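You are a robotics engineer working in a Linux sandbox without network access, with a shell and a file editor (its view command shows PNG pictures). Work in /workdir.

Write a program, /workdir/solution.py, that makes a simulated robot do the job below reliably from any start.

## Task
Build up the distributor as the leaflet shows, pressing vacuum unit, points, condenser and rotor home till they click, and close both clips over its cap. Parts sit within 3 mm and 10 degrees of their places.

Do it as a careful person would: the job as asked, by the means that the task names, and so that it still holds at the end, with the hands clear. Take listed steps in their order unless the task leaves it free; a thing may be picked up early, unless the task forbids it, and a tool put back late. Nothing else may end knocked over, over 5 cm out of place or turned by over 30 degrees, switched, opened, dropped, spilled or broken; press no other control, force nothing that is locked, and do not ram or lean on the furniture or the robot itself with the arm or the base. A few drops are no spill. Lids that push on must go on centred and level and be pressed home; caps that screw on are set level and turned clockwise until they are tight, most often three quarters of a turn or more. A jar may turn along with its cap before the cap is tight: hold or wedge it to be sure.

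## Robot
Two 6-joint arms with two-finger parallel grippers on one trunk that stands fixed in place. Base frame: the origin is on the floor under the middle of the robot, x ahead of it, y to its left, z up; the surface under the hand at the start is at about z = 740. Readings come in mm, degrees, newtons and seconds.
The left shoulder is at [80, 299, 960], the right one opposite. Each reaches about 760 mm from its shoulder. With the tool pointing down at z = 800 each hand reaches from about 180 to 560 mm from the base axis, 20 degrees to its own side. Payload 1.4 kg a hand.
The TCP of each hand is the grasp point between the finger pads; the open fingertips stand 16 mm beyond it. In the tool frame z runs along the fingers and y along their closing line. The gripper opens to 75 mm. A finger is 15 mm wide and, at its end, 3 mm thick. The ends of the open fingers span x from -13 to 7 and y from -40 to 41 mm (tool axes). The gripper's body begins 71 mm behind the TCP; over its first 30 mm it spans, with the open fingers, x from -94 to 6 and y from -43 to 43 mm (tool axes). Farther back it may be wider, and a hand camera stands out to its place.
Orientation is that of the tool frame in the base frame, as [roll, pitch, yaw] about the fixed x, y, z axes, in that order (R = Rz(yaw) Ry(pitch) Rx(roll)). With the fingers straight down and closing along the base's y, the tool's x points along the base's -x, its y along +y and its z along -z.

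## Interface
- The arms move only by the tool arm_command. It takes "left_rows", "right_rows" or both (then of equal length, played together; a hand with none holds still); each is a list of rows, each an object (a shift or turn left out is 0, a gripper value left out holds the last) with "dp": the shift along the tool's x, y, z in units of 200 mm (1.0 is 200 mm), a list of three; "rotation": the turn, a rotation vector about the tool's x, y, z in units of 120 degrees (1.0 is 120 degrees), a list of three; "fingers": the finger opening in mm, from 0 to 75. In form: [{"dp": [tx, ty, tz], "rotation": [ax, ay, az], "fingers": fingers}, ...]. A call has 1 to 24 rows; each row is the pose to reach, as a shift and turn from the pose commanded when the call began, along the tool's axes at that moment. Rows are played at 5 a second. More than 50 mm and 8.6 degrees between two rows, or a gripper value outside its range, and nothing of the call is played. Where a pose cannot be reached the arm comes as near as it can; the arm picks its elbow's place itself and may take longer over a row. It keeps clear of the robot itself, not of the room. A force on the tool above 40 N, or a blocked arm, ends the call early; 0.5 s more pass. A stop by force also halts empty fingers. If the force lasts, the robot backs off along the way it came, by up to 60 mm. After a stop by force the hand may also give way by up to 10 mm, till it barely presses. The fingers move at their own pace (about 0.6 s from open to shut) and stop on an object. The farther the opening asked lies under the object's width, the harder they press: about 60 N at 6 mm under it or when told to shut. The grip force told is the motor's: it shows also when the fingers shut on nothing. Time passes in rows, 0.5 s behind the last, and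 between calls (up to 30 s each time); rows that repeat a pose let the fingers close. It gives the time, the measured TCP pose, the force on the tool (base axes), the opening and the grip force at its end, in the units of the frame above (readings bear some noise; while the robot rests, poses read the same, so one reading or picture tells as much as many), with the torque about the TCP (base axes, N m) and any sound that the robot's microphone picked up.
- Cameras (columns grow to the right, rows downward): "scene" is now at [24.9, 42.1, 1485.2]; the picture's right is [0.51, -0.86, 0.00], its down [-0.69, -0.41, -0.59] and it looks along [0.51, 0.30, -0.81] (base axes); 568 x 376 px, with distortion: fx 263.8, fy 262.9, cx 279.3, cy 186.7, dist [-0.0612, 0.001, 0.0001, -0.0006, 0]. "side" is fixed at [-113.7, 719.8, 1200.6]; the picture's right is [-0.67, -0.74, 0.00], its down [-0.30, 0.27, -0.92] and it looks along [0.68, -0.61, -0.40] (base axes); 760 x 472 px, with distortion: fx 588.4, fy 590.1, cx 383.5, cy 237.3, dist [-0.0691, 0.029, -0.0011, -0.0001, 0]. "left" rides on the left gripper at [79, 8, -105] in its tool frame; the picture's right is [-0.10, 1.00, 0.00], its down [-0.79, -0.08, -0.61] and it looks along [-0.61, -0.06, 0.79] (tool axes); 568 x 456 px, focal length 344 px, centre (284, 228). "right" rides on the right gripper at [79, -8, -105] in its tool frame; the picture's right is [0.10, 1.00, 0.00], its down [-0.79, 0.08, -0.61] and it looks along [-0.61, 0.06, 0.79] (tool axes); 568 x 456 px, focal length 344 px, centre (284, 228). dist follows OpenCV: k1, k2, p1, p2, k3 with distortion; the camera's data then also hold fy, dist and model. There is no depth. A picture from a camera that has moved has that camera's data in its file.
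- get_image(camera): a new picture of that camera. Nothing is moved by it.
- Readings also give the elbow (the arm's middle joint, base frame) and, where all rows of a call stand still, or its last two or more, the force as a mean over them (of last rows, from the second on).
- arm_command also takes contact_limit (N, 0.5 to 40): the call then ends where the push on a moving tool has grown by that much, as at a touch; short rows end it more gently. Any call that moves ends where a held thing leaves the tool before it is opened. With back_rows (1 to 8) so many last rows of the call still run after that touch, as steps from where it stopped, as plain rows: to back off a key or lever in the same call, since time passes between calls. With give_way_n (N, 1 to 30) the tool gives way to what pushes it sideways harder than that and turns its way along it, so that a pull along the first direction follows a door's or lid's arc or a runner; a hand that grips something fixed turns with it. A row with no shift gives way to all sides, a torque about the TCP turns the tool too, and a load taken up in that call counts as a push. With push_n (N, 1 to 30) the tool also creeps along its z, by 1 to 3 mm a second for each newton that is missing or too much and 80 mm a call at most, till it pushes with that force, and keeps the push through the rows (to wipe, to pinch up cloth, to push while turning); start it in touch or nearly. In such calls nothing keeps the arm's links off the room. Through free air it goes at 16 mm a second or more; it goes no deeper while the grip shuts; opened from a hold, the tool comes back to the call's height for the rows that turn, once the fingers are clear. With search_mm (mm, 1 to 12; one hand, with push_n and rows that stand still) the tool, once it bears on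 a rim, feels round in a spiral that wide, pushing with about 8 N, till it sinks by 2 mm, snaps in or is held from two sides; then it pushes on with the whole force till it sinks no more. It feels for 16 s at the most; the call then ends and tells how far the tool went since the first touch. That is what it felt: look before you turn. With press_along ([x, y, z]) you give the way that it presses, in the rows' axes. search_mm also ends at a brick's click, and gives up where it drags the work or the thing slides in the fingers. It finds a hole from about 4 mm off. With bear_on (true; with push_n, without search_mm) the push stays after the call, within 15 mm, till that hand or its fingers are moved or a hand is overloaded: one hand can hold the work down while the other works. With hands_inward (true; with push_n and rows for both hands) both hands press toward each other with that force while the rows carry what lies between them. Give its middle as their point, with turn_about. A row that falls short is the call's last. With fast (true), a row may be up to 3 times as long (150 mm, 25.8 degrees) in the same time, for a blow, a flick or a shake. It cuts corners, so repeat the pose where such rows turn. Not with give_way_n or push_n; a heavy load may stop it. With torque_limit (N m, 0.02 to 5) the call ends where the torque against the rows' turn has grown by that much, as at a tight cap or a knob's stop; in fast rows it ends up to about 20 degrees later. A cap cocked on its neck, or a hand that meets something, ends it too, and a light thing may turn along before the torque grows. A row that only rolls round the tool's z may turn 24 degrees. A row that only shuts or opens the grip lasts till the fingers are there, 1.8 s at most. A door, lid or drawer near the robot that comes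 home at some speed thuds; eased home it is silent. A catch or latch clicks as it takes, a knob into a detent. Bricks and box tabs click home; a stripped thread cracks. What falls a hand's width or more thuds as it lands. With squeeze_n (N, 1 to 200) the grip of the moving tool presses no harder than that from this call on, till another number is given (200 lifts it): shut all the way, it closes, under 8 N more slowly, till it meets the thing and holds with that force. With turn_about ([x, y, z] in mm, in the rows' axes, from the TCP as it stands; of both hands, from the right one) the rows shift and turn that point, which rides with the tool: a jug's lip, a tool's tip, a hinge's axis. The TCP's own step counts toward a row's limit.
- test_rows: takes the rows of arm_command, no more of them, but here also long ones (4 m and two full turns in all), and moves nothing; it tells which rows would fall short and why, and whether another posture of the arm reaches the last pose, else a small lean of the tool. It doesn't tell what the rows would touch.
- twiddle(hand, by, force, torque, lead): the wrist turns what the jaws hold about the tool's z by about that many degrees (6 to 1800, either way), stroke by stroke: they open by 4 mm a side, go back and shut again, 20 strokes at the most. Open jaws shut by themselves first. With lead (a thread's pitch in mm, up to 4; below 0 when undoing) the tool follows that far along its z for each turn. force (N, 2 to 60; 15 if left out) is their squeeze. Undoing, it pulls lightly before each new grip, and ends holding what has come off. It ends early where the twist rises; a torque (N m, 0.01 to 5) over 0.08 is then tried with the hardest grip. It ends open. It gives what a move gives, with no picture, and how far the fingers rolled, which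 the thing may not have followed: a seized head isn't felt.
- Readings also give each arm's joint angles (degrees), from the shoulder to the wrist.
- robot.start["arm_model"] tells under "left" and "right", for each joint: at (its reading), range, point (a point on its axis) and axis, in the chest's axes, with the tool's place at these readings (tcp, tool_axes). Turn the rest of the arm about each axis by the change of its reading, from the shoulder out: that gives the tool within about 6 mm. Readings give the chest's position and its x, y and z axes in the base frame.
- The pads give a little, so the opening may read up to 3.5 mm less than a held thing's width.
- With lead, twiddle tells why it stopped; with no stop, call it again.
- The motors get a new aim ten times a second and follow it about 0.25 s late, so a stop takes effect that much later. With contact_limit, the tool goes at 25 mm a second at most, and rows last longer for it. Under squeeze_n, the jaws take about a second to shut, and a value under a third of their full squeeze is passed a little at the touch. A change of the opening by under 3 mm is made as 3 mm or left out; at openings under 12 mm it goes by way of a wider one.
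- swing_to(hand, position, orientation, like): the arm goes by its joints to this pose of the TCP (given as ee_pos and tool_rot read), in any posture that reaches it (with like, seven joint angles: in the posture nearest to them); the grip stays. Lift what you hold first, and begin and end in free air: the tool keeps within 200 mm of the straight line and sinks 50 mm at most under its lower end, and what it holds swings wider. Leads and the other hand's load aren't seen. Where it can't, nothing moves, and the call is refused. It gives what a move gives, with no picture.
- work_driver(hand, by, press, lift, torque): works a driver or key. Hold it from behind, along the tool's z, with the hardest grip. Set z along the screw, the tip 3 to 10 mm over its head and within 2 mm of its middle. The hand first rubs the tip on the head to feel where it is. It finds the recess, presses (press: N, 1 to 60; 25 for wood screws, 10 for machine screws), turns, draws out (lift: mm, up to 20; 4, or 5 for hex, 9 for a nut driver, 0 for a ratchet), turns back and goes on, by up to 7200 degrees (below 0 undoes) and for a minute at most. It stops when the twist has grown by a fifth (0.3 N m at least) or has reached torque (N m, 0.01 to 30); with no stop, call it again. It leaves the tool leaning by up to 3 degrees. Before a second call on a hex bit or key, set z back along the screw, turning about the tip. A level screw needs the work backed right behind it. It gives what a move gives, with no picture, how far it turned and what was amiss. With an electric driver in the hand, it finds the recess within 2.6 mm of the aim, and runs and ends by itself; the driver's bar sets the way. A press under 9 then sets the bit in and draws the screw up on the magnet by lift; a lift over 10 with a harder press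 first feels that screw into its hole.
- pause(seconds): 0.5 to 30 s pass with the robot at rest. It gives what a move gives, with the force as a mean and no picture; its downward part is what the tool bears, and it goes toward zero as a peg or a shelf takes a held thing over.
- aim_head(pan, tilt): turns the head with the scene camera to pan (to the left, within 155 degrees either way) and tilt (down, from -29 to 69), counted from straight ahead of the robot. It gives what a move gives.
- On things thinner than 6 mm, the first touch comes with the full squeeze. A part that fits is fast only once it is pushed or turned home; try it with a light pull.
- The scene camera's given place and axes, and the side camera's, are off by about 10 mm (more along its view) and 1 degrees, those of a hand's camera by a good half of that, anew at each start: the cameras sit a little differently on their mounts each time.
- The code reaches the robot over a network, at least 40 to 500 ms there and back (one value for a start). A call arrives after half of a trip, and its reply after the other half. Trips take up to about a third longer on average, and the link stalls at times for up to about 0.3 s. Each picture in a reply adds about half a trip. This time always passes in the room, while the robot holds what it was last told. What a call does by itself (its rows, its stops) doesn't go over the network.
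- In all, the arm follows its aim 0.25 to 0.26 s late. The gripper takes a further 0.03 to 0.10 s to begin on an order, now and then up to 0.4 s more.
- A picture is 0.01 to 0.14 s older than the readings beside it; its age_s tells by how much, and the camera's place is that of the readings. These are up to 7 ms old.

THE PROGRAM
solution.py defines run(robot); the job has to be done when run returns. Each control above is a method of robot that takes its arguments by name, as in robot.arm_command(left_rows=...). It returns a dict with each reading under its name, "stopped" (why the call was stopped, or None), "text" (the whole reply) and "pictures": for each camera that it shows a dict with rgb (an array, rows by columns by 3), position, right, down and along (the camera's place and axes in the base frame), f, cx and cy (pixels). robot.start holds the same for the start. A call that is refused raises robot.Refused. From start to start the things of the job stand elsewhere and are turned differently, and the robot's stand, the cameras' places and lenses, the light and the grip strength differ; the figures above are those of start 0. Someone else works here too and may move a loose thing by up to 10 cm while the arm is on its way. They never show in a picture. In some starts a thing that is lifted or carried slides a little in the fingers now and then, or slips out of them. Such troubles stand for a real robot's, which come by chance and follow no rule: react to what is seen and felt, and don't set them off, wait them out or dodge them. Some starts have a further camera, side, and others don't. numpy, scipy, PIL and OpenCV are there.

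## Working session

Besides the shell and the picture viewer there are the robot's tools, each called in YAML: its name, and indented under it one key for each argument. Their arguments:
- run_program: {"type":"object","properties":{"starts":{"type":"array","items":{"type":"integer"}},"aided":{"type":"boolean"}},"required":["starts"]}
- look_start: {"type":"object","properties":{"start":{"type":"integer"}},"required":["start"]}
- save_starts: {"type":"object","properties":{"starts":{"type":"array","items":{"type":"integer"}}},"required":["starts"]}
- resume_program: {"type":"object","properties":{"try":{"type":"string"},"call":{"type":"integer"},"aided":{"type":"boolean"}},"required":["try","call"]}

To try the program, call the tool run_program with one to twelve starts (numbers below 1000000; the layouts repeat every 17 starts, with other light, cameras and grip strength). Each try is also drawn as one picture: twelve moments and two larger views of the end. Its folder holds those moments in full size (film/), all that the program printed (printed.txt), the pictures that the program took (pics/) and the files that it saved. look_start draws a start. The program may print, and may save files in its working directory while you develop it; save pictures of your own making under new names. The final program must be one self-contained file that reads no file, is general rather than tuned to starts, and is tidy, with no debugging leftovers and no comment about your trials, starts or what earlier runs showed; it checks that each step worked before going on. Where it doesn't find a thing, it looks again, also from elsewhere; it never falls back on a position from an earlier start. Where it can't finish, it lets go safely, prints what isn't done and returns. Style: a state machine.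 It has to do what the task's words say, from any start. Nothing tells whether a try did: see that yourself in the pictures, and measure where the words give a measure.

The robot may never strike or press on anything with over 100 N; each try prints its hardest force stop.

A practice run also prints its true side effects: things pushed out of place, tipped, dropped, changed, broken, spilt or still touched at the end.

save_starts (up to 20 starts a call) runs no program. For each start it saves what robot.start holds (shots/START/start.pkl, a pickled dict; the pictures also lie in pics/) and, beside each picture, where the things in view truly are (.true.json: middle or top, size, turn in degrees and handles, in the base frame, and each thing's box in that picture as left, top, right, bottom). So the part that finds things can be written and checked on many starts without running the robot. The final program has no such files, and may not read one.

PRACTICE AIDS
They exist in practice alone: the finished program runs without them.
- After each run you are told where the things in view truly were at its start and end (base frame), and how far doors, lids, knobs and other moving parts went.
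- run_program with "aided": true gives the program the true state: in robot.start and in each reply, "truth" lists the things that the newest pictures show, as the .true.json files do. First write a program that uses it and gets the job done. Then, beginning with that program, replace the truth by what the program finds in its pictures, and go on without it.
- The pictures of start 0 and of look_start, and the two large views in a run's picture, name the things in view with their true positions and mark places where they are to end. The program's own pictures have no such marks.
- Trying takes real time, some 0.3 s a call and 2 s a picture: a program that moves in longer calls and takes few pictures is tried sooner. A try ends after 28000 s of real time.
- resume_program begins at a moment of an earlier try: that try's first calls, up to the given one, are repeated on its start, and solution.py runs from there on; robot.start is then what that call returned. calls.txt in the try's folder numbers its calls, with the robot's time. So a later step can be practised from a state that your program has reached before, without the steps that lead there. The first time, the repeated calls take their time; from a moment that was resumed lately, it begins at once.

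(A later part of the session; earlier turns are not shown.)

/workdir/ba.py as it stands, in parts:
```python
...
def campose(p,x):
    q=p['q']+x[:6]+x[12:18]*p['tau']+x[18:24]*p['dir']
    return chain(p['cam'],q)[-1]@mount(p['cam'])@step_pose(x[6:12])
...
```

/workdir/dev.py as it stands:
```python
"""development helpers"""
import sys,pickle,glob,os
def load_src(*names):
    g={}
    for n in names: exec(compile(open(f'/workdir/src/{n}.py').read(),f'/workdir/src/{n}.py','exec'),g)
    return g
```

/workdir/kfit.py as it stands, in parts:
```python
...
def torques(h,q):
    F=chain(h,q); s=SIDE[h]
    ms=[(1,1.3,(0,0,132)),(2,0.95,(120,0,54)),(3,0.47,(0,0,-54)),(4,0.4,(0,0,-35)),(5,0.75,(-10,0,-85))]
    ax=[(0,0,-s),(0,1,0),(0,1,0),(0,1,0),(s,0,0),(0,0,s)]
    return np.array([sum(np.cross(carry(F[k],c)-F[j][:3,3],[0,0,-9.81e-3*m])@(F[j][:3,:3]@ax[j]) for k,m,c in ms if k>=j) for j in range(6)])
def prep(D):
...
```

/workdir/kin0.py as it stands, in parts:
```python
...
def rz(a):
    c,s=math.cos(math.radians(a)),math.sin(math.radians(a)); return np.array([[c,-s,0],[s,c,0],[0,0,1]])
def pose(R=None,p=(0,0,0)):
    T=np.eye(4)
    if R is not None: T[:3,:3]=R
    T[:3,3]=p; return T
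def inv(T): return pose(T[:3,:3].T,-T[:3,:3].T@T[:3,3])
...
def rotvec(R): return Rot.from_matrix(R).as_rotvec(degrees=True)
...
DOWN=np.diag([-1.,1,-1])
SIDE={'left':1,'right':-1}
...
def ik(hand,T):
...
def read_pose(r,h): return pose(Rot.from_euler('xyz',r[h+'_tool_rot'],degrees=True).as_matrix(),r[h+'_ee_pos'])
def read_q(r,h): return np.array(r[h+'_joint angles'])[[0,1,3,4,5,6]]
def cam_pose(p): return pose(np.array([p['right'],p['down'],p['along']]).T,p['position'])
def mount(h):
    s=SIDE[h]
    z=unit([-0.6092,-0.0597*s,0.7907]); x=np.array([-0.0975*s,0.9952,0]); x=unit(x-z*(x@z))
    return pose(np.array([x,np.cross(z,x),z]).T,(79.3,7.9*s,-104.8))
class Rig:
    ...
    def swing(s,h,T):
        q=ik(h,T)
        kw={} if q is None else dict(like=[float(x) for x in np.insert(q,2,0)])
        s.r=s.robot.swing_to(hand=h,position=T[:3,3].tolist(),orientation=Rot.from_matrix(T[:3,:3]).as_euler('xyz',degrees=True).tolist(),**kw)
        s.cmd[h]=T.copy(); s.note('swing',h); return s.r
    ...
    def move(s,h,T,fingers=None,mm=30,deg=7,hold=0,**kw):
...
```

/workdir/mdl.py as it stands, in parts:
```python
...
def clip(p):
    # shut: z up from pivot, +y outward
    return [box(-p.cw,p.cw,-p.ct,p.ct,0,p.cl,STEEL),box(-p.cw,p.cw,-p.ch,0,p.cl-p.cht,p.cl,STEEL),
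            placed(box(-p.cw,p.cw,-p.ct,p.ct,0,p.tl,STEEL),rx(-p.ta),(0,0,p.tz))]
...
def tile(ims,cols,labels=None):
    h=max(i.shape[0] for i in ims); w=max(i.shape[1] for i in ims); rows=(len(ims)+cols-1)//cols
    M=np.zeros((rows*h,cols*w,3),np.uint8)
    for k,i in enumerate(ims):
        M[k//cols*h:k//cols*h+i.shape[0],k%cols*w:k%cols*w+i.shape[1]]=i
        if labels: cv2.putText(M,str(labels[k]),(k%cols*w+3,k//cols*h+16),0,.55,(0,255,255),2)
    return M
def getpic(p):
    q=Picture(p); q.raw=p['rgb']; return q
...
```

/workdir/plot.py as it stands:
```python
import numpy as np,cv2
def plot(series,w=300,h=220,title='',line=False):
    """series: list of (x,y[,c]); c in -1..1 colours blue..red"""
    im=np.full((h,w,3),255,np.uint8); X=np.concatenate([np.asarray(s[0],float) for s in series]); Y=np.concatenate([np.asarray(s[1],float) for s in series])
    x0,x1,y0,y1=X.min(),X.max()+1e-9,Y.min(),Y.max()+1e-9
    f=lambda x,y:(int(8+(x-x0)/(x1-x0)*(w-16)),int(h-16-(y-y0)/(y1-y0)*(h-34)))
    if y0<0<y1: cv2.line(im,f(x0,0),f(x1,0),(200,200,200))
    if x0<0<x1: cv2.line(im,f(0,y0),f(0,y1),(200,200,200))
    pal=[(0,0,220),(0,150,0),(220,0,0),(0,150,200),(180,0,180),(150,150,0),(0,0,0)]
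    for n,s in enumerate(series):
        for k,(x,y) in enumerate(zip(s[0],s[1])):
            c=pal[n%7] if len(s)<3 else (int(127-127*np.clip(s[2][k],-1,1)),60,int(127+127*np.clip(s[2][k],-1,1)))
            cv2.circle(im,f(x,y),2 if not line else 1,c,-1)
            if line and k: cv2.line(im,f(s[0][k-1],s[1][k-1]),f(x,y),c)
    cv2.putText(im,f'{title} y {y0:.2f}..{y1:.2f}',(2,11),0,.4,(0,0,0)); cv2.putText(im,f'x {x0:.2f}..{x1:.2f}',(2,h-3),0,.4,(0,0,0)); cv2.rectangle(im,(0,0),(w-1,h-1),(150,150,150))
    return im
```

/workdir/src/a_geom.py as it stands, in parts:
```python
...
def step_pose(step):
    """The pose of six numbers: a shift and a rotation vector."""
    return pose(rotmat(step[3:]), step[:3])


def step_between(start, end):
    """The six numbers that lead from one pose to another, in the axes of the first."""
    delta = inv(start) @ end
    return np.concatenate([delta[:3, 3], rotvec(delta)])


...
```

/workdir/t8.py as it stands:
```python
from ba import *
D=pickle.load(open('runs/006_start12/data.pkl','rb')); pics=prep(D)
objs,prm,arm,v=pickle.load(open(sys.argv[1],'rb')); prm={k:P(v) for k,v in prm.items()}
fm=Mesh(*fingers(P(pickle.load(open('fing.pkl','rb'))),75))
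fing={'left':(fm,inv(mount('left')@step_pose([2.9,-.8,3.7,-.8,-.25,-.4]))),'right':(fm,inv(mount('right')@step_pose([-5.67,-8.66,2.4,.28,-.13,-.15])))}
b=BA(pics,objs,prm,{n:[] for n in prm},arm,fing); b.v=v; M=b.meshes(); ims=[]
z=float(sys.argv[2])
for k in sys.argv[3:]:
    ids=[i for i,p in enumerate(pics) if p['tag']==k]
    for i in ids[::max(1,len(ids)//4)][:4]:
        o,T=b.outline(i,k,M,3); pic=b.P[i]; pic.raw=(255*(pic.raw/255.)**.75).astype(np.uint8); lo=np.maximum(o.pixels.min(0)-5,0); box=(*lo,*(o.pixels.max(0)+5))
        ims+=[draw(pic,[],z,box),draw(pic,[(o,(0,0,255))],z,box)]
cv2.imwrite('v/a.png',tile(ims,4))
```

View /workdir/v/a.png

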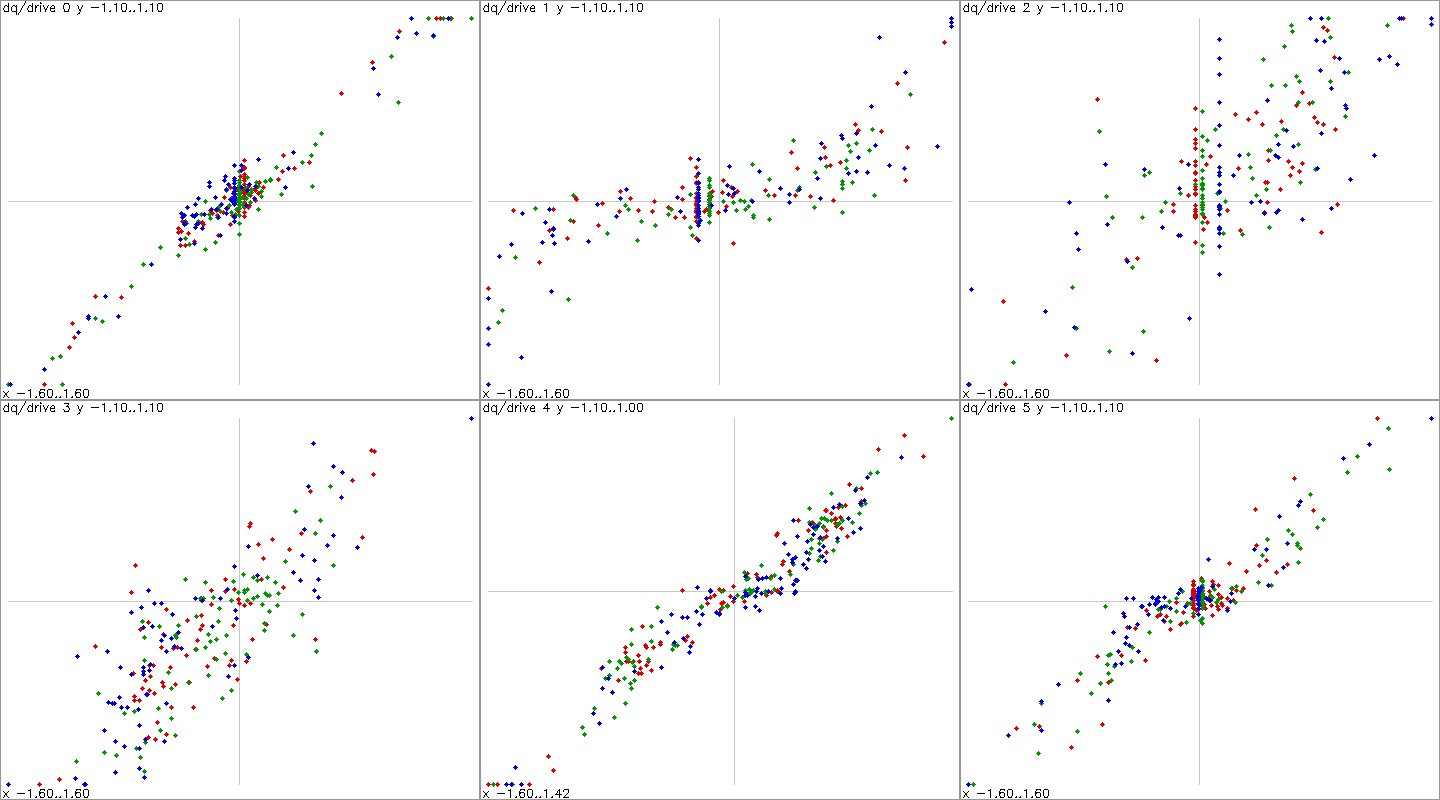

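```bash
cd /workdir && cat > t12.py <<'EOF'
from mdl import *
from kin0 import *
from plot import plot
h='left'; S=[]
for s in(2,4,13):
    log=pickle.load(open(f'runs/010_start{s}/data.pkl','rb'))['log'][2:]
    Q=np.array([ik(h,read_pose(l[3],h)) for l in log]); C=np.array([ik(h,l[2]) for l in log]); J=np.array([read_q(l[3],h) for l in log]); print((Q-J).std(0))
    k=np.r_[15:63,73:113]; S.append((C[k]-J[k-1],J[k]-J[k-1]))
    if s==2:
        for i in range(5,24): print(C[i],J[i],log[i][3]['left_ee_pos'],log[i][3]['left_tool_rot'],log[i][3]['left_elbow'])
cv2.imwrite('v/a.png',tile([plot([(d[:,j].clip(-1.6,1.6),q[:,j].clip(-1.1,1.1)) for d,q in S],400,300,f'dq/drive {j}') for j in range(6)],3))
EOF
python3 t12.py
```

```text
[0.03 0.06 0.09 0.07 0.04 0.04]
[12.8  45.65 54.94 74.91 88.5  -7.2 ] [13.  46.5 55.  74.9 88.8 -7.1] [484.4, 203.9, 909.1] [-179.3, 3.8, 159.9] [266.2, 252.0, 1142.0]
[14.3  47.15 56.44 76.41 90.   -5.7 ] [13.9 46.6 56.  76.4 89.7 -5.9] [473.2, 201.4, 905.7] [-179.8, 1.1, 160.2] [266.1, 249.0, 1140.9]
[14.3  47.15 56.44 76.41 90.   -5.7 ] [14.  46.6 56.3 76.3 89.7 -5.9] [471.6, 201.5, 904.0] [-179.8, 0.7, 160.1] [266.1, 249.0, 1140.9]
[14.3  47.15 56.44 76.41 90.   -5.7 ] [14.  46.6 56.3 76.3 89.7 -5.9] [471.6, 201.5, 903.9] [-179.8, 0.7, 160.1] [266.1, 249.0, 1140.9]
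[14.3  47.15 56.44 76.41 90.   -5.7 ] [14.  46.6 56.3 76.3 89.7 -5.9] [471.6, 201.4, 903.9] [-179.8, 0.7, 160.1] [266.1, 249.0, 1140.9]
[14.3  47.15 56.44 76.41 90.   -5.7 ] [14.  46.6 56.3 76.3 89.7 -5.9] [471.5, 201.4, 903.8] [-179.8, 0.7, 160.1] [266.1, 249.0, 1140.9]
[14.29 47.14 56.44 76.41 90.   -5.7 ] [14.  46.7 56.4 76.3 89.7 -5.9] [471.5, 201.4, 903.8] [-179.8, 0.7, 160.1] [266.1, 249.0, 1140.9]
[14.31 47.14 56.44 76.42 90.   -5.7 ] [14.  46.7 57.2 75.9 89.7 -5.9] [470.1, 201.7, 900.3] [-179.7, 0.3, 160.1] [266.1, 249.0, 1140.9]
[14.3  47.14 56.44 76.41 90.   -5.7 ] [14.  46.7 57.2 75.9 89.7 -5.9] [470.0, 201.7, 900.2] [-179.7, 0.3, 160.1] [266.1, 249.0, 1140.9]
[14.3  47.14 56.44 76.41 90.   -5.7 ] [14.  46.7 57.2 75.9 89.7 -5.9] [470.0, 201.7, 900.1] [-179.7, 0.3, 160.1] [266.1, 249.0, 1140.9]
[13.66 49.97 51.98 79.25 89.99 -6.61] [13.7 48.7 53.3 78.4 89.8 -6.7] [473.9, 203.7, 902.0] [-179.8, -0.4, 159.6] [271.9, 248.0, 1134.1]
[14.03 49.97 51.98 79.25 89.51 -6.14] [14.  48.9 52.9 78.7 89.8 -6.5] [473.9, 201.5, 902.2] [-179.8, -0.5, 159.5] [272.0, 247.0, 1133.9]
[14.03 48.84 52.7  78.44 90.56 -6.55] [13.9 48.9 52.9 78.4 90.2 -6.6] [475.1, 203.1, 902.1] [179.8, -0.2, 159.5] [273.0, 246.9, 1133.9]
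[13.93 48.61 53.07 78.22 89.47 -6.64] [13.8 48.8 53.5 77.8 89.7 -6.6] [475.4, 202.0, 900.1] [-179.7, -0.1, 159.6] [271.9, 248.1, 1134.2]
[15.19 45.34 57.49 75.64 89.12 -5.34] [15.1 45.8 57.9 75.5 89.5 -5.3] [467.1, 192.6, 903.5] [-179.6, 0.9, 159.5] [262.0, 245.1, 1143.9]
[14.74 46.99 57.32 75.93 89.51 -5.8 ] [14.9 45.9 58.6 75.2 89.5 -5.5] [465.9, 194.9, 900.2] [-179.5, 0.4, 159.6] [261.9, 246.1, 1144.2]
[14.91 45.68 58.6  74.55 89.16 -5.57] [14.9 45.8 58.7 74.6 89.2 -5.5] [468.0, 193.1, 899.9] [-179.3, 1.0, 159.6] [261.9, 246.1, 1144.2]
[14.97 45.69 58.54 74.82 89.96 -5.51] [15.1 45.8 58.9 74.5 89.8 -5.5] [467.3, 193.6, 899.0] [-179.9, 0.8, 159.4] [261.9, 245.2, 1143.9]
[14.   49.9  52.09 78.87 90.41 -5.14] [14.3 48.4 53.6 78.  90.2 -5.2] [473.6, 199.2, 902.7] [179.8, 0.0, 160.4] [271.0, 246.0, 1135.2]
[0.03 0.06 0.09 0.07 0.04 0.04]
[0.03 0.06 0.1  0.07 0.04 0.04]
```

```bash
cd /workdir && cat > exp/e6.py <<'EOF'
def run(robot):
    g=Rig(robot); h='left'; np.set_printoptions(precision=1,suppress=True,linewidth=170)
    T0=pose(rz(-20)@DOWN,(470,200,860)); g.swing(h,pose(None,(0,0,40))@T0); g.move(h,T0)
    f=open('out.txt','w')
    def show(tag): print(tag,np.array(g.r['left_ee_pos'])-T0[:3,3],read_q(g.r,h)-ik(h,T0),g.r['t'],file=f)
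    show('start')
    for amp,n,hold in((.03,6,0),(.3,14,0),(.3,6,8),(1.5,8,0)):
        for k in range(n): g.move(h,pose(None,(0,amp*(-1)**k,0))@T0,hold=hold); show(f'{amp} {hold}')
    for k in range(6):
        g.move(h,pose(None,(0,0,15))@T0); g.move(h,T0,mm=1 if k%2 else 15); show('down slow' if k%2 else 'down fast')
EOF
cat src/kin0.py exp/e6.py > solution.py
```

```text
(no output)
```

run_program:
  starts: [12]

```text
start 12: the program ran to its end; ended at 58 s after 48 calls; force stops 0; side effects: none; picture: runs/011_start12/film.png
truly, at the start (base frame, mm): breaker plate middle [269.0, 271.0, 749.0], turned -72.0 degrees; distributor shaft middle [279.0, 2.0, 762.0], turned 102.0 degrees; advance weight middle [287.0, -241.0, 744.0], turned 92.0 degrees; advance weight middle [305.0, -155.0, 744.0], turned 91.0 degrees; distributor cap middle [474.0, -292.0, 790.0], turned 168.0 degrees; vacuum unit middle [304.0, 149.0, 763.0], turned -118.0 degrees; breaker points middle [545.0, -34.0, 747.0], turned -167.0 degrees; condenser middle [554.0, 244.0, 748.0], turned 167.0 degrees; rotor middle [499.0, -50.0, 749.0], turned 125.0 degrees; right spring clip middle [413.0, -106.0, 812.0], turned to 75.0 degrees (shut 0.0, open 75.0); left spring clip middle [413.0, 56.0, 812.0], turned to 75.0 degrees (shut 0.0, open 75.0); distributor leaflet middle [672.0, -15.0, 873.0], turned -90.0 degrees
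truly, at the end (base frame, mm): breaker plate middle [269.0, 271.0, 749.0], turned -72.0 degrees; distributor shaft middle [279.0, 2.0, 762.0], turned 102.0 degrees; advance weight middle [287.0, -241.0, 744.0], turned 92.0 degrees; advance weight middle [305.0, -155.0, 744.0], turned 91.0 degrees; distributor cap middle [474.0, -292.0, 790.0], turned 168.0 degrees; vacuum unit middle [304.0, 149.0, 763.0], turned -118.0 degrees; breaker points middle [545.0, -34.0, 747.0], turned -167.0 degrees; condenser middle [554.0, 244.0, 748.0], turned 167.0 degrees; rotor middle [499.0, -50.0, 749.0], turned 125.0 degrees; left spring clip middle [413.0, 56.0, 812.0], turned to 75.0 degrees (shut 0.0, open 75.0); right spring clip middle [413.0, -106.0, 812.0], turned to 75.0 degrees (shut 0.0, open 75.0); distributor leaflet middle [672.0, -15.0, 873.0], turned -90.0 degrees; smoked cheese middle [463.0, 530.0, 751.0], turned 0.0 degrees; jerky middle [308.0, 530.0, 750.0], turned 0.0 degrees
truly, parts that move: right spring clip turns from 0 (shut) to 75 (open) degrees: 75 at the start, 75 to 75 on the way, 75 at the end; left spring clip turns from 0 (shut) to 75 (open) degrees: 75 at the start, 75 to 75 on the way, 75 at the end
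```

```bash
cd /workdir && cat runs/011_start12/out.txt
```

```text
start [1.9 2.7 6.7] [-0.3 -1.1  0.2 -0.1  0.3  0.4] 2.2
0.03 0 [1.8 2.7 6.5] [-0.3 -1.1  0.2 -0.1  0.3  0.4] 3.0
0.03 0 [1.7 2.7 6.5] [-0.3 -1.1  0.2 -0.1  0.3  0.4] 3.9
0.03 0 [1.7 2.7 6.4] [-0.3 -1.1  0.3 -0.1  0.3  0.4] 4.7
0.03 0 [1.6 2.6 4.9] [-0.3 -0.8  0.2 -0.1  0.3  0.4] 5.5
0.03 0 [1.5 2.5 4.8] [-0.3 -0.8  0.2 -0.1  0.3  0.4] 6.3
0.03 0 [1.5 2.5 4.8] [-0.3 -0.8  0.2 -0.1  0.3  0.4] 7.2
0.3 0 [1.5 2.6 4.8] [-0.3 -0.8  0.2 -0.1  0.3  0.4] 8.0
0.3 0 [1.4 2.3 4.7] [-0.3 -0.8  0.2 -0.1  0.3  0.4] 8.8
0.3 0 [1.5 2.5 4.6] [-0.3 -0.8  0.1 -0.   0.3  0.3] 9.7
0.3 0 [1.3 2.1 4.7] [-0.2 -0.8  0.2 -0.1  0.3  0.4] 10.5
0.3 0 [1.4 2.3 4.6] [-0.3 -0.7  0.1 -0.1  0.3  0.3] 11.3
0.3 0 [1.5 2.2 4.6] [-0.3 -0.8  0.1 -0.1  0.3  0.3] 12.1
0.3 0 [1.3 2.2 4.6] [-0.2 -0.8  0.2 -0.1  0.3  0.3] 13.0
0.3 0 [1.3 2.2 4.5] [-0.2 -0.8  0.2 -0.1  0.3  0.3] 13.8
0.3 0 [1.3 2.2 4.5] [-0.2 -0.8  0.2 -0.1  0.3  0.3] 14.6
0.3 0 [1.1 1.8 4.2] [-0.2 -0.8  0.2 -0.1  0.3  0.4] 15.5
0.3 0 [1.3 2.  4.2] [-0.2 -0.7  0.2 -0.1  0.3  0.3] 16.3
0.3 0 [1.3 1.9 4.2] [-0.2 -0.7  0.2 -0.1  0.3  0.3] 17.1
0.3 0 [1.3 1.9 4.2] [-0.2 -0.7  0.2 -0.1  0.3  0.3] 17.9
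0.3 0 [1.3 1.9 4.2] [-0.2 -0.7  0.2 -0.1  0.3  0.3] 18.8
0.3 8 [1.3 1.9 4.1] [-0.2 -0.7  0.2 -0.1  0.3  0.3] 21.2
0.3 8 [1.3 1.8 4. ] [-0.2 -0.7  0.2 -0.1  0.3  0.3] 23.6
0.3 8 [1.2 1.8 4. ] [-0.2 -0.7  0.2 -0.1  0.3  0.3] 26.1
0.3 8 [1.2 1.7 3.9] [-0.2 -0.7  0.2 -0.1  0.3  0.3] 28.5
0.3 8 [1.2 1.7 3.8] [-0.2 -0.7  0.2 -0.1  0.3  0.3] 30.9
0.3 8 [1.2 1.7 3.8] [-0.2 -0.7  0.2 -0.1  0.3  0.3] 33.3
1.5 0 [1.2 2.1 3.7] [-0.2 -0.7  0.3 -0.1  0.3  0.3] 34.2
1.5 0 [0.8 0.6 3.7] [-0.  -0.6  0.1 -0.1  0.4  0.3] 35.0
1.5 0 [0.9 1.3 3.7] [-0.1 -0.7  0.2 -0.1  0.3  0.2] 35.8
1.5 0 [0.7 0.7 3.5] [-0.  -0.6  0.1 -0.1  0.3  0.2] 36.6
1.5 0 [1.3 1.9 3.5] [-0.1 -0.6  0.2 -0.1  0.3  0.1] 37.5
1.5 0 [0.9 0.4 3.4] [-0.  -0.6  0.1 -0.1  0.3  0.2] 38.4
1.5 0 [0.8 1.2 3.4] [-0.1 -0.7  0.2 -0.1  0.3  0.1] 39.2
1.5 0 [0.9 0.2 3.6] [-0.  -0.6  0.1 -0.1  0.3  0.2] 40.0
down fast [3.  0.3 6.2] [-0.  -0.6 -0.6  0.3  0.3  0.1] 41.7
down slow [0.9 0.8 4.3] [-0.  -0.6  0.   0.1  0.3  0.1] 46.1
down fast [0.6 0.1 3.3] [ 0.1 -0.6  0.2 -0.1  0.3  0.2] 47.8
down slow [0.8 0.5 5.1] [-0.  -0.6 -0.2  0.3  0.3  0.1] 52.2
down fast [1.5 0.8 4.5] [-0.  -0.6 -0.1 -0.   0.3  0.1] 53.9
down slow [0.6 0.5 4.4] [-0.  -0.6 -0.1  0.2  0.3  0.1] 58.4
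```

```bash
cd /workdir && python3 t8.py ba1.pkl 1.8 cap vac && cp v/a.png v/b.png && python3 t8.py ba1.pkl 3 w1 rotor && python3 - <<'EOF'
import pickle,numpy as np
for s in range(17):
    d=pickle.load(open(f'/workdir/shots/{s}/start.pkl','rb')); print(d['chest position'],d['pictures']['left']['f'],d['pictures']['scene']['f'],'side' in d['pictures'],end='; ')
print(d['pictures']['left']['right'], list(d))
EOF
```

```text
Traceback (most recent call last):
  File "/workdir/t8.py", line 11, in <module>
    o,T=b.outline(i,k,M,3); pic=b.P[i]; pic.raw=(255*(pic.raw/255.)**.75).astype(np.uint8); lo=np.maximum(o.pixels.min(0)-5,0); box=(*lo,*(o.pixels.max(0)+5))
                                                                                                          ~~~~~~~~~~~~^^^
ValueError: zero-size array to reduction operation minimum which has no identity
```

View /workdir/v/b.png

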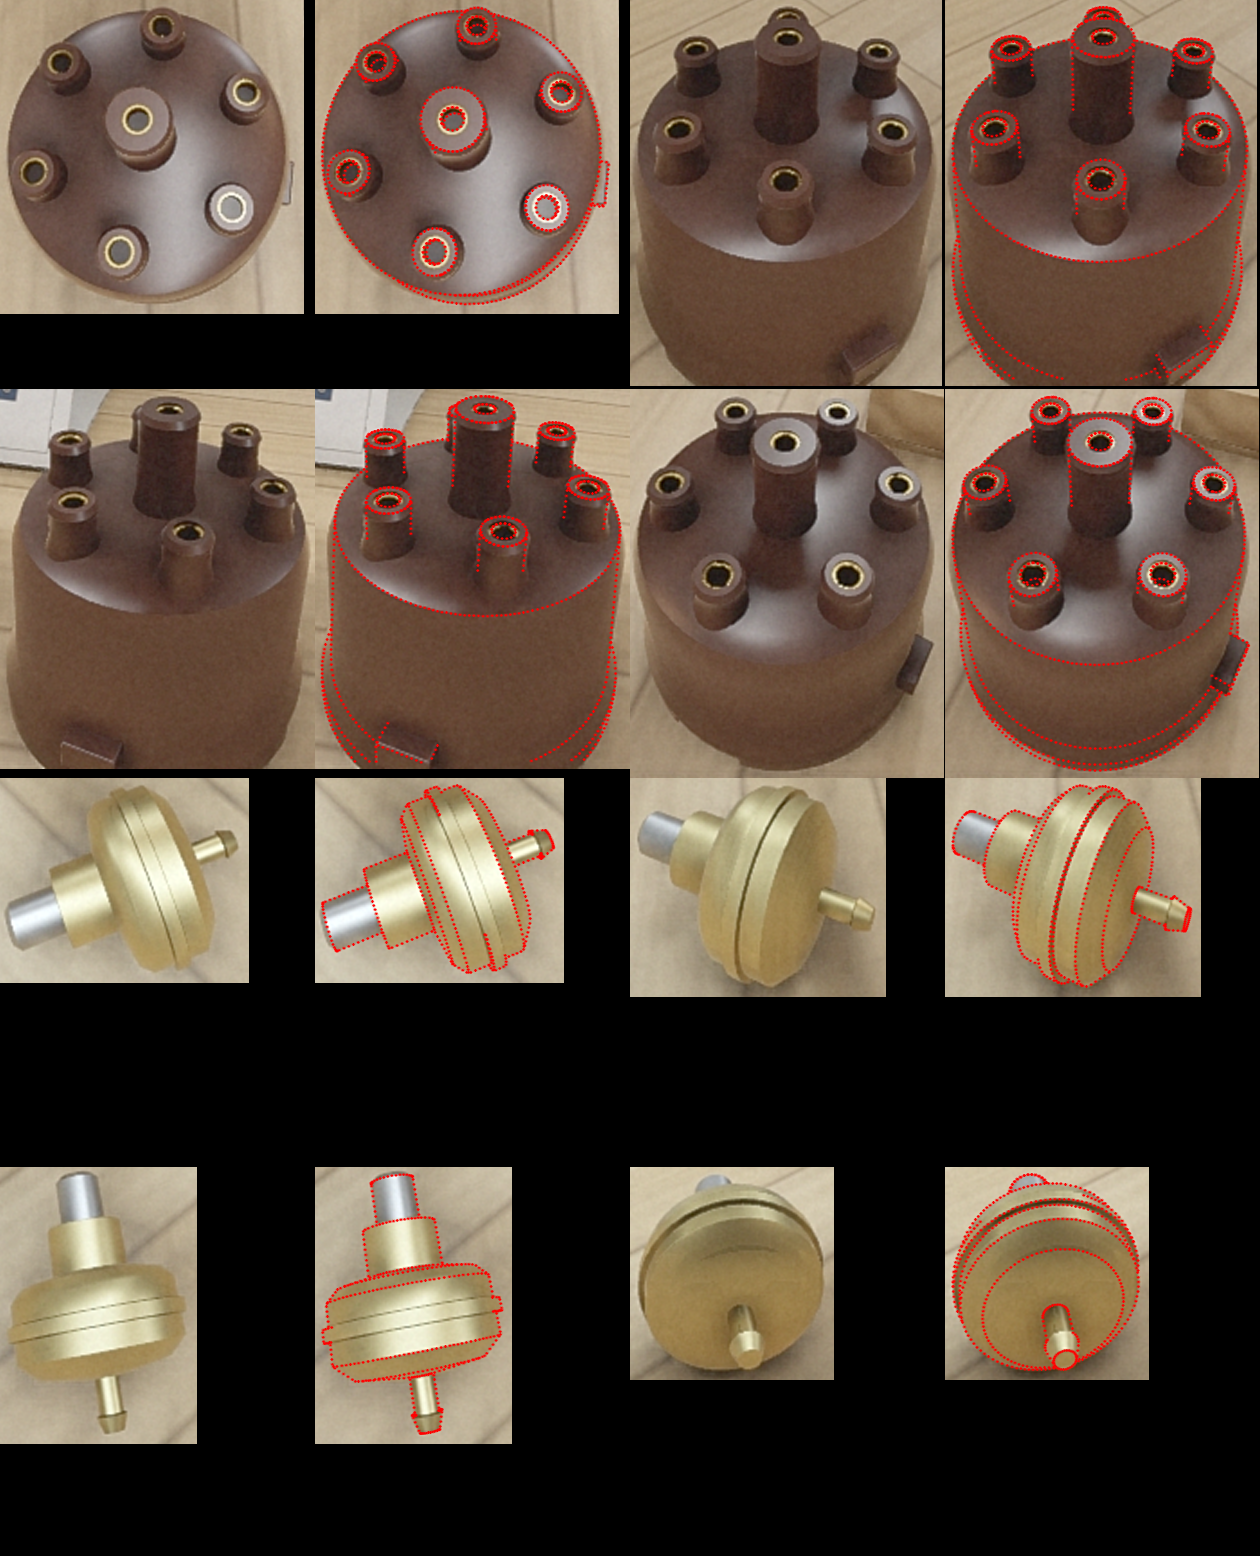

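View /workdir/v/a.png

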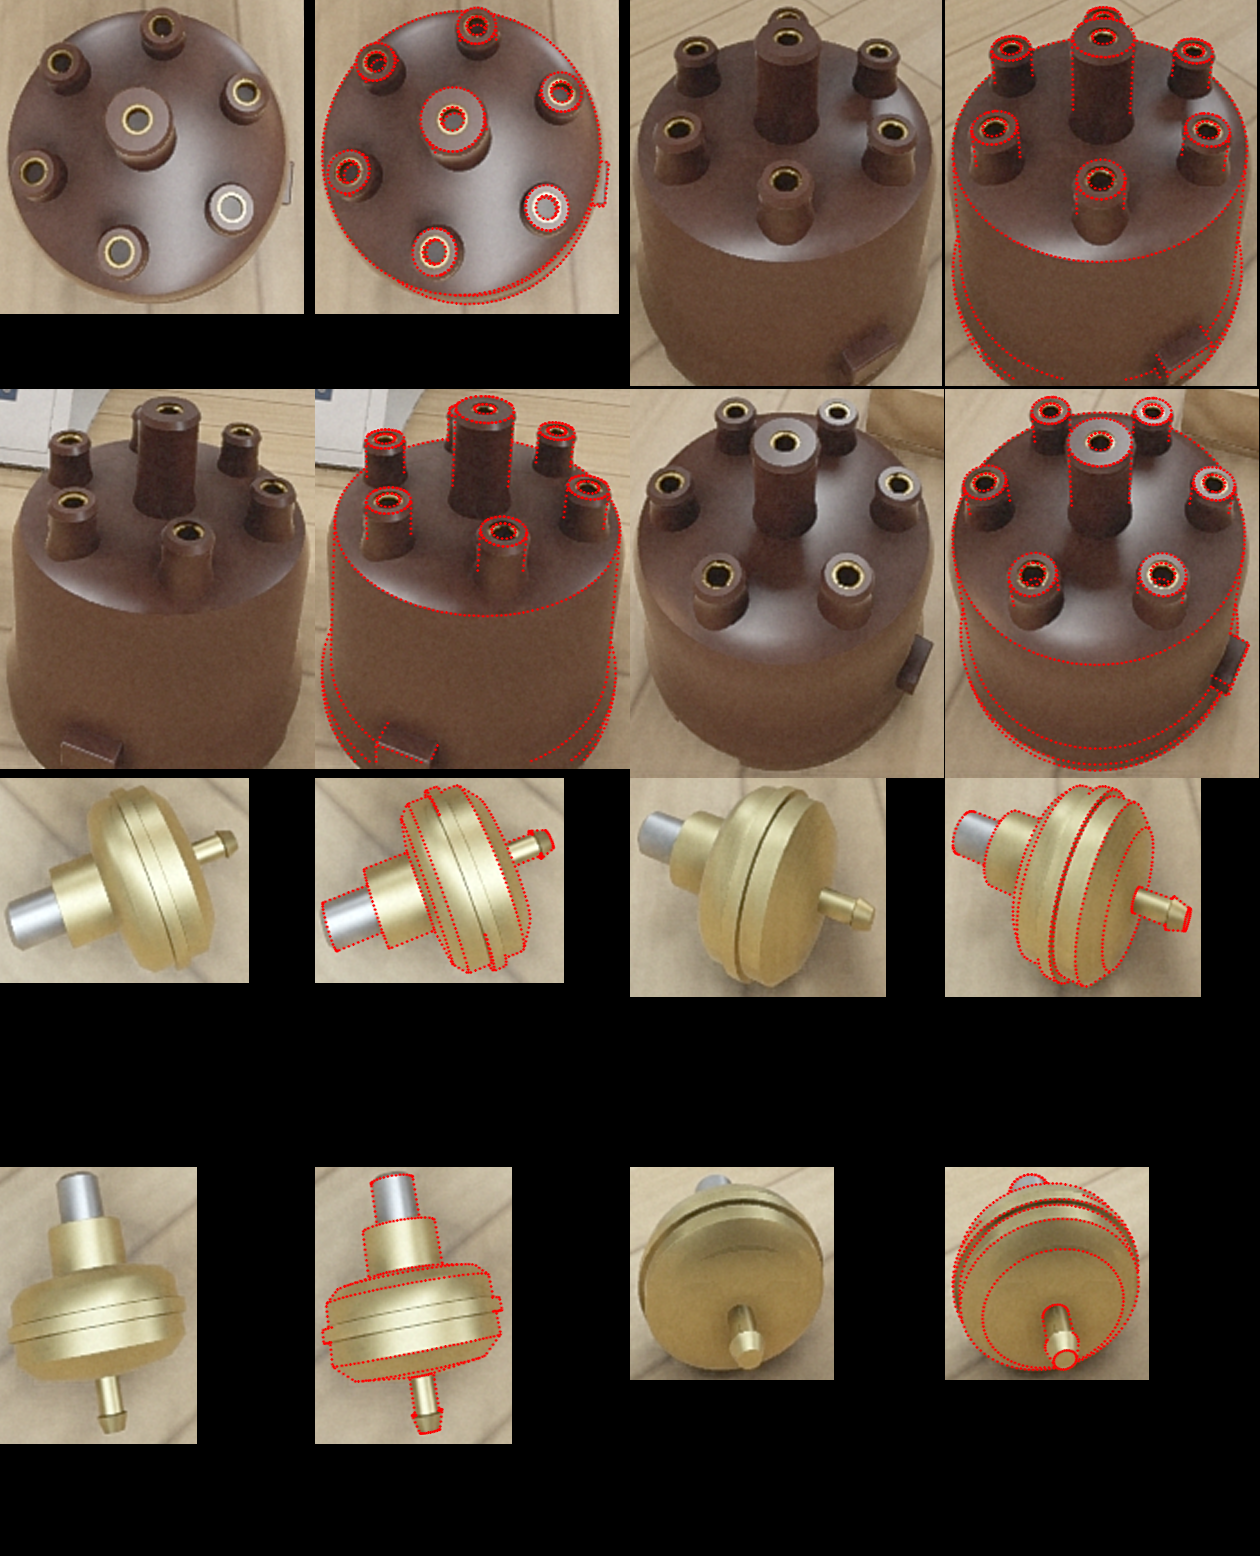

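```bash
cd /workdir && python3 - <<'EOF'
import pickle,numpy as np
from kin0 import *
M={h:[] for h in SIDE}
for s in range(17):
    d=pickle.load(open(f'/workdir/shots/{s}/start.pkl','rb')); print(d['chest position'],d['pictures']['left']['f'],round(d['pictures']['scene']['f']),int('side' in d['pictures']),end='; ')
    for h in SIDE:
        E=inv(mount(h))@inv(read_pose(d,h))@cam_pose(d['pictures'][h]); M[h].append(np.r_[E[:3,3],rotvec(E[:3,:3])])
print(d['pictures']['left']['right'], list(d))
np.set_printoptions(precision=3,suppress=True)
for h in SIDE: print(np.mean(M[h],0),np.std(M[h],0))
D=pickle.load(open('runs/006_start12/data.pkl','rb'))
for h in SIDE:
    E=[inv(read_pose(p['r'],h))@cam_pose(p) for p in D['pics'] if p['cam']==h]; print(np.median(E,0),np.std(E,0)[:3,3])
# where the fingertips were, by the calibrated model, when they touched the bench
from ba import campose,torques,step_pose
objs,prm,arm,v=pickle.load(open('ba1.pkl','rb'))
for l in pickle.load(open('runs/008_start12/data.pkl','rb'))['log'][:78]:
    if l[0]=='move' and 3<l[3]['left_wrist_force'][2]<6:
        q=ik('left',read_pose(l[3],'left')); C=campose(dict(cam='left',q=q,tau=torques('left',q),dir=np.zeros(6)),arm['left'])
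        print((C@inv(mount('left')@step_pose([2.9,-.8,3.7,-.8,-.25,-.4])))[:3,3],(C@inv(mount('left')@step_pose(arm['left'][6:12])))[:3,3])
EOF
```

```text
[-0.1, -0.1, 960.0] 344.0 264 1; [0.1, -0.1, 959.9] 344.0 286 1; [-0.1, 0.1, 959.8] 344.0 294 1; [0.0, -0.0, 959.9] 344.0 303 1; [0.1, -0.1, 960.1] 344.0 259 1; [-0.1, -0.2, 959.8] 344.0 325 1; [0.0, 0.0, 959.8] 344.0 257 1; [-0.0, -0.1, 960.0] 344.0 292 1; [-0.0, 0.1, 959.8] 344.0 284 1; [0.1, -0.0, 959.9] 344.0 317 1; [-0.1, 0.0, 959.9] 344.0 274 1; [0.0, 0.0, 960.0] 344.0 281 1; [0.0, -0.2, 960.0] 344.0 304 1; [0.0, -0.0, 960.2] 344.0 279 1; [0.0, 0.0, 960.1] 344.0 265 1; [0.1, -0.0, 960.1] 344.0 305 1; [0.0, 0.1, 960.0] 344.0 256 1; [ 0.1037  0.9946 -0.0063] ['stopped', 'text', 't', 'left_ee_pos', 'left_tool_rot', 'left_wrist_force', 'left_wrist_torque', 'left_opening', 'left_finger_force', 'left_joint angles', 'left_elbow', 'right_ee_pos', 'right_tool_rot', 'right_wrist_force', 'right_wrist_torque', 'right_opening', 'right_finger_force', 'right_joint angles', 'right_elbow', 'chest position', 'chest axes', 'head pan, tilt', 'pictures', 'arm_model']
[-0.035  0.011  0.105 -0.016 -0.01  -0.   ] [0.323 0.456 0.302 0.074 0.051 0.069]
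[ 0.181  0.216 -0.085 -0.012 -0.     0.009] [0.327 0.25  0.171 0.074 0.064 0.07 ]
[[  -0.099   -0.787   -0.609   79.41 ]
 [   0.995   -0.078   -0.06     7.579]
 [  -0.      -0.612    0.791 -104.724]
 [   0.       0.       0.       1.   ]] [0.384 0.396 0.191]
[[   0.096   -0.787   -0.609   79.224]
 [   0.995    0.076    0.059   -7.615]
 [   0.      -0.612    0.791 -104.985]
 [   0.       0.       0.       1.   ]] [0.27  0.239 0.18 ]
[499.14 215.65 756.27] [497.23 215.4  753.52]
[499.14 215.65 756.17] [497.23 215.4  753.42]
[499.14 215.65 756.17] [497.23 215.4  753.42]
[498.94 215.65 756.17] [497.03 215.4  753.42]
[499.15 215.65 756.13] [497.23 215.4  753.39]
[499.15 215.65 756.23] [497.23 215.4  753.49]
[355.26 419.04 758.04] [353.37 418.93 755.27]
[355.26 419.04 758.04] [353.37 418.93 755.27]
[355.27 419.36 758.04] [353.36 419.24 755.28]
```

```bash
cd /workdir && python3 - <<'EOF'
from ba import *
from kin0 import read_pose,read_q,fk
D=pickle.load(open('runs/006_start12/data.pkl','rb')); pics=prep(D); objs,prm,arm,v=pickle.load(open('ba1.pkl','rb'))
d=np.array([step_between(getpic(p).frame,read_pose(p['r'],p['cam'])@mount(p['cam'])) for p in pics])
# compare as displacement of a point 170 mm in front of the camera
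f=lambda x:np.c_[x[:,0]+170*DEG*x[:,4],x[:,1]-170*DEG*x[:,3],x[:,2]]
a,b=f(d),f(v)
for h in SIDE:
    k=np.array([p['cam']==h for p in pics]); A=a[k]-a[k].mean(0); print(h,'diff std',A.std(0),'resid std',b[k].std(0),'slope',(A*b[k]).sum(0)/(A*A).sum(0))
EOF
```

```text
left diff std [0.36 0.28 0.28] resid std [0.56 0.59 0.46] slope [ 0.32  0.81 -0.22]
right diff std [0.23 0.24 0.22] resid std [0.43 0.48 0.33] slope [0.48 0.36 0.16]
```

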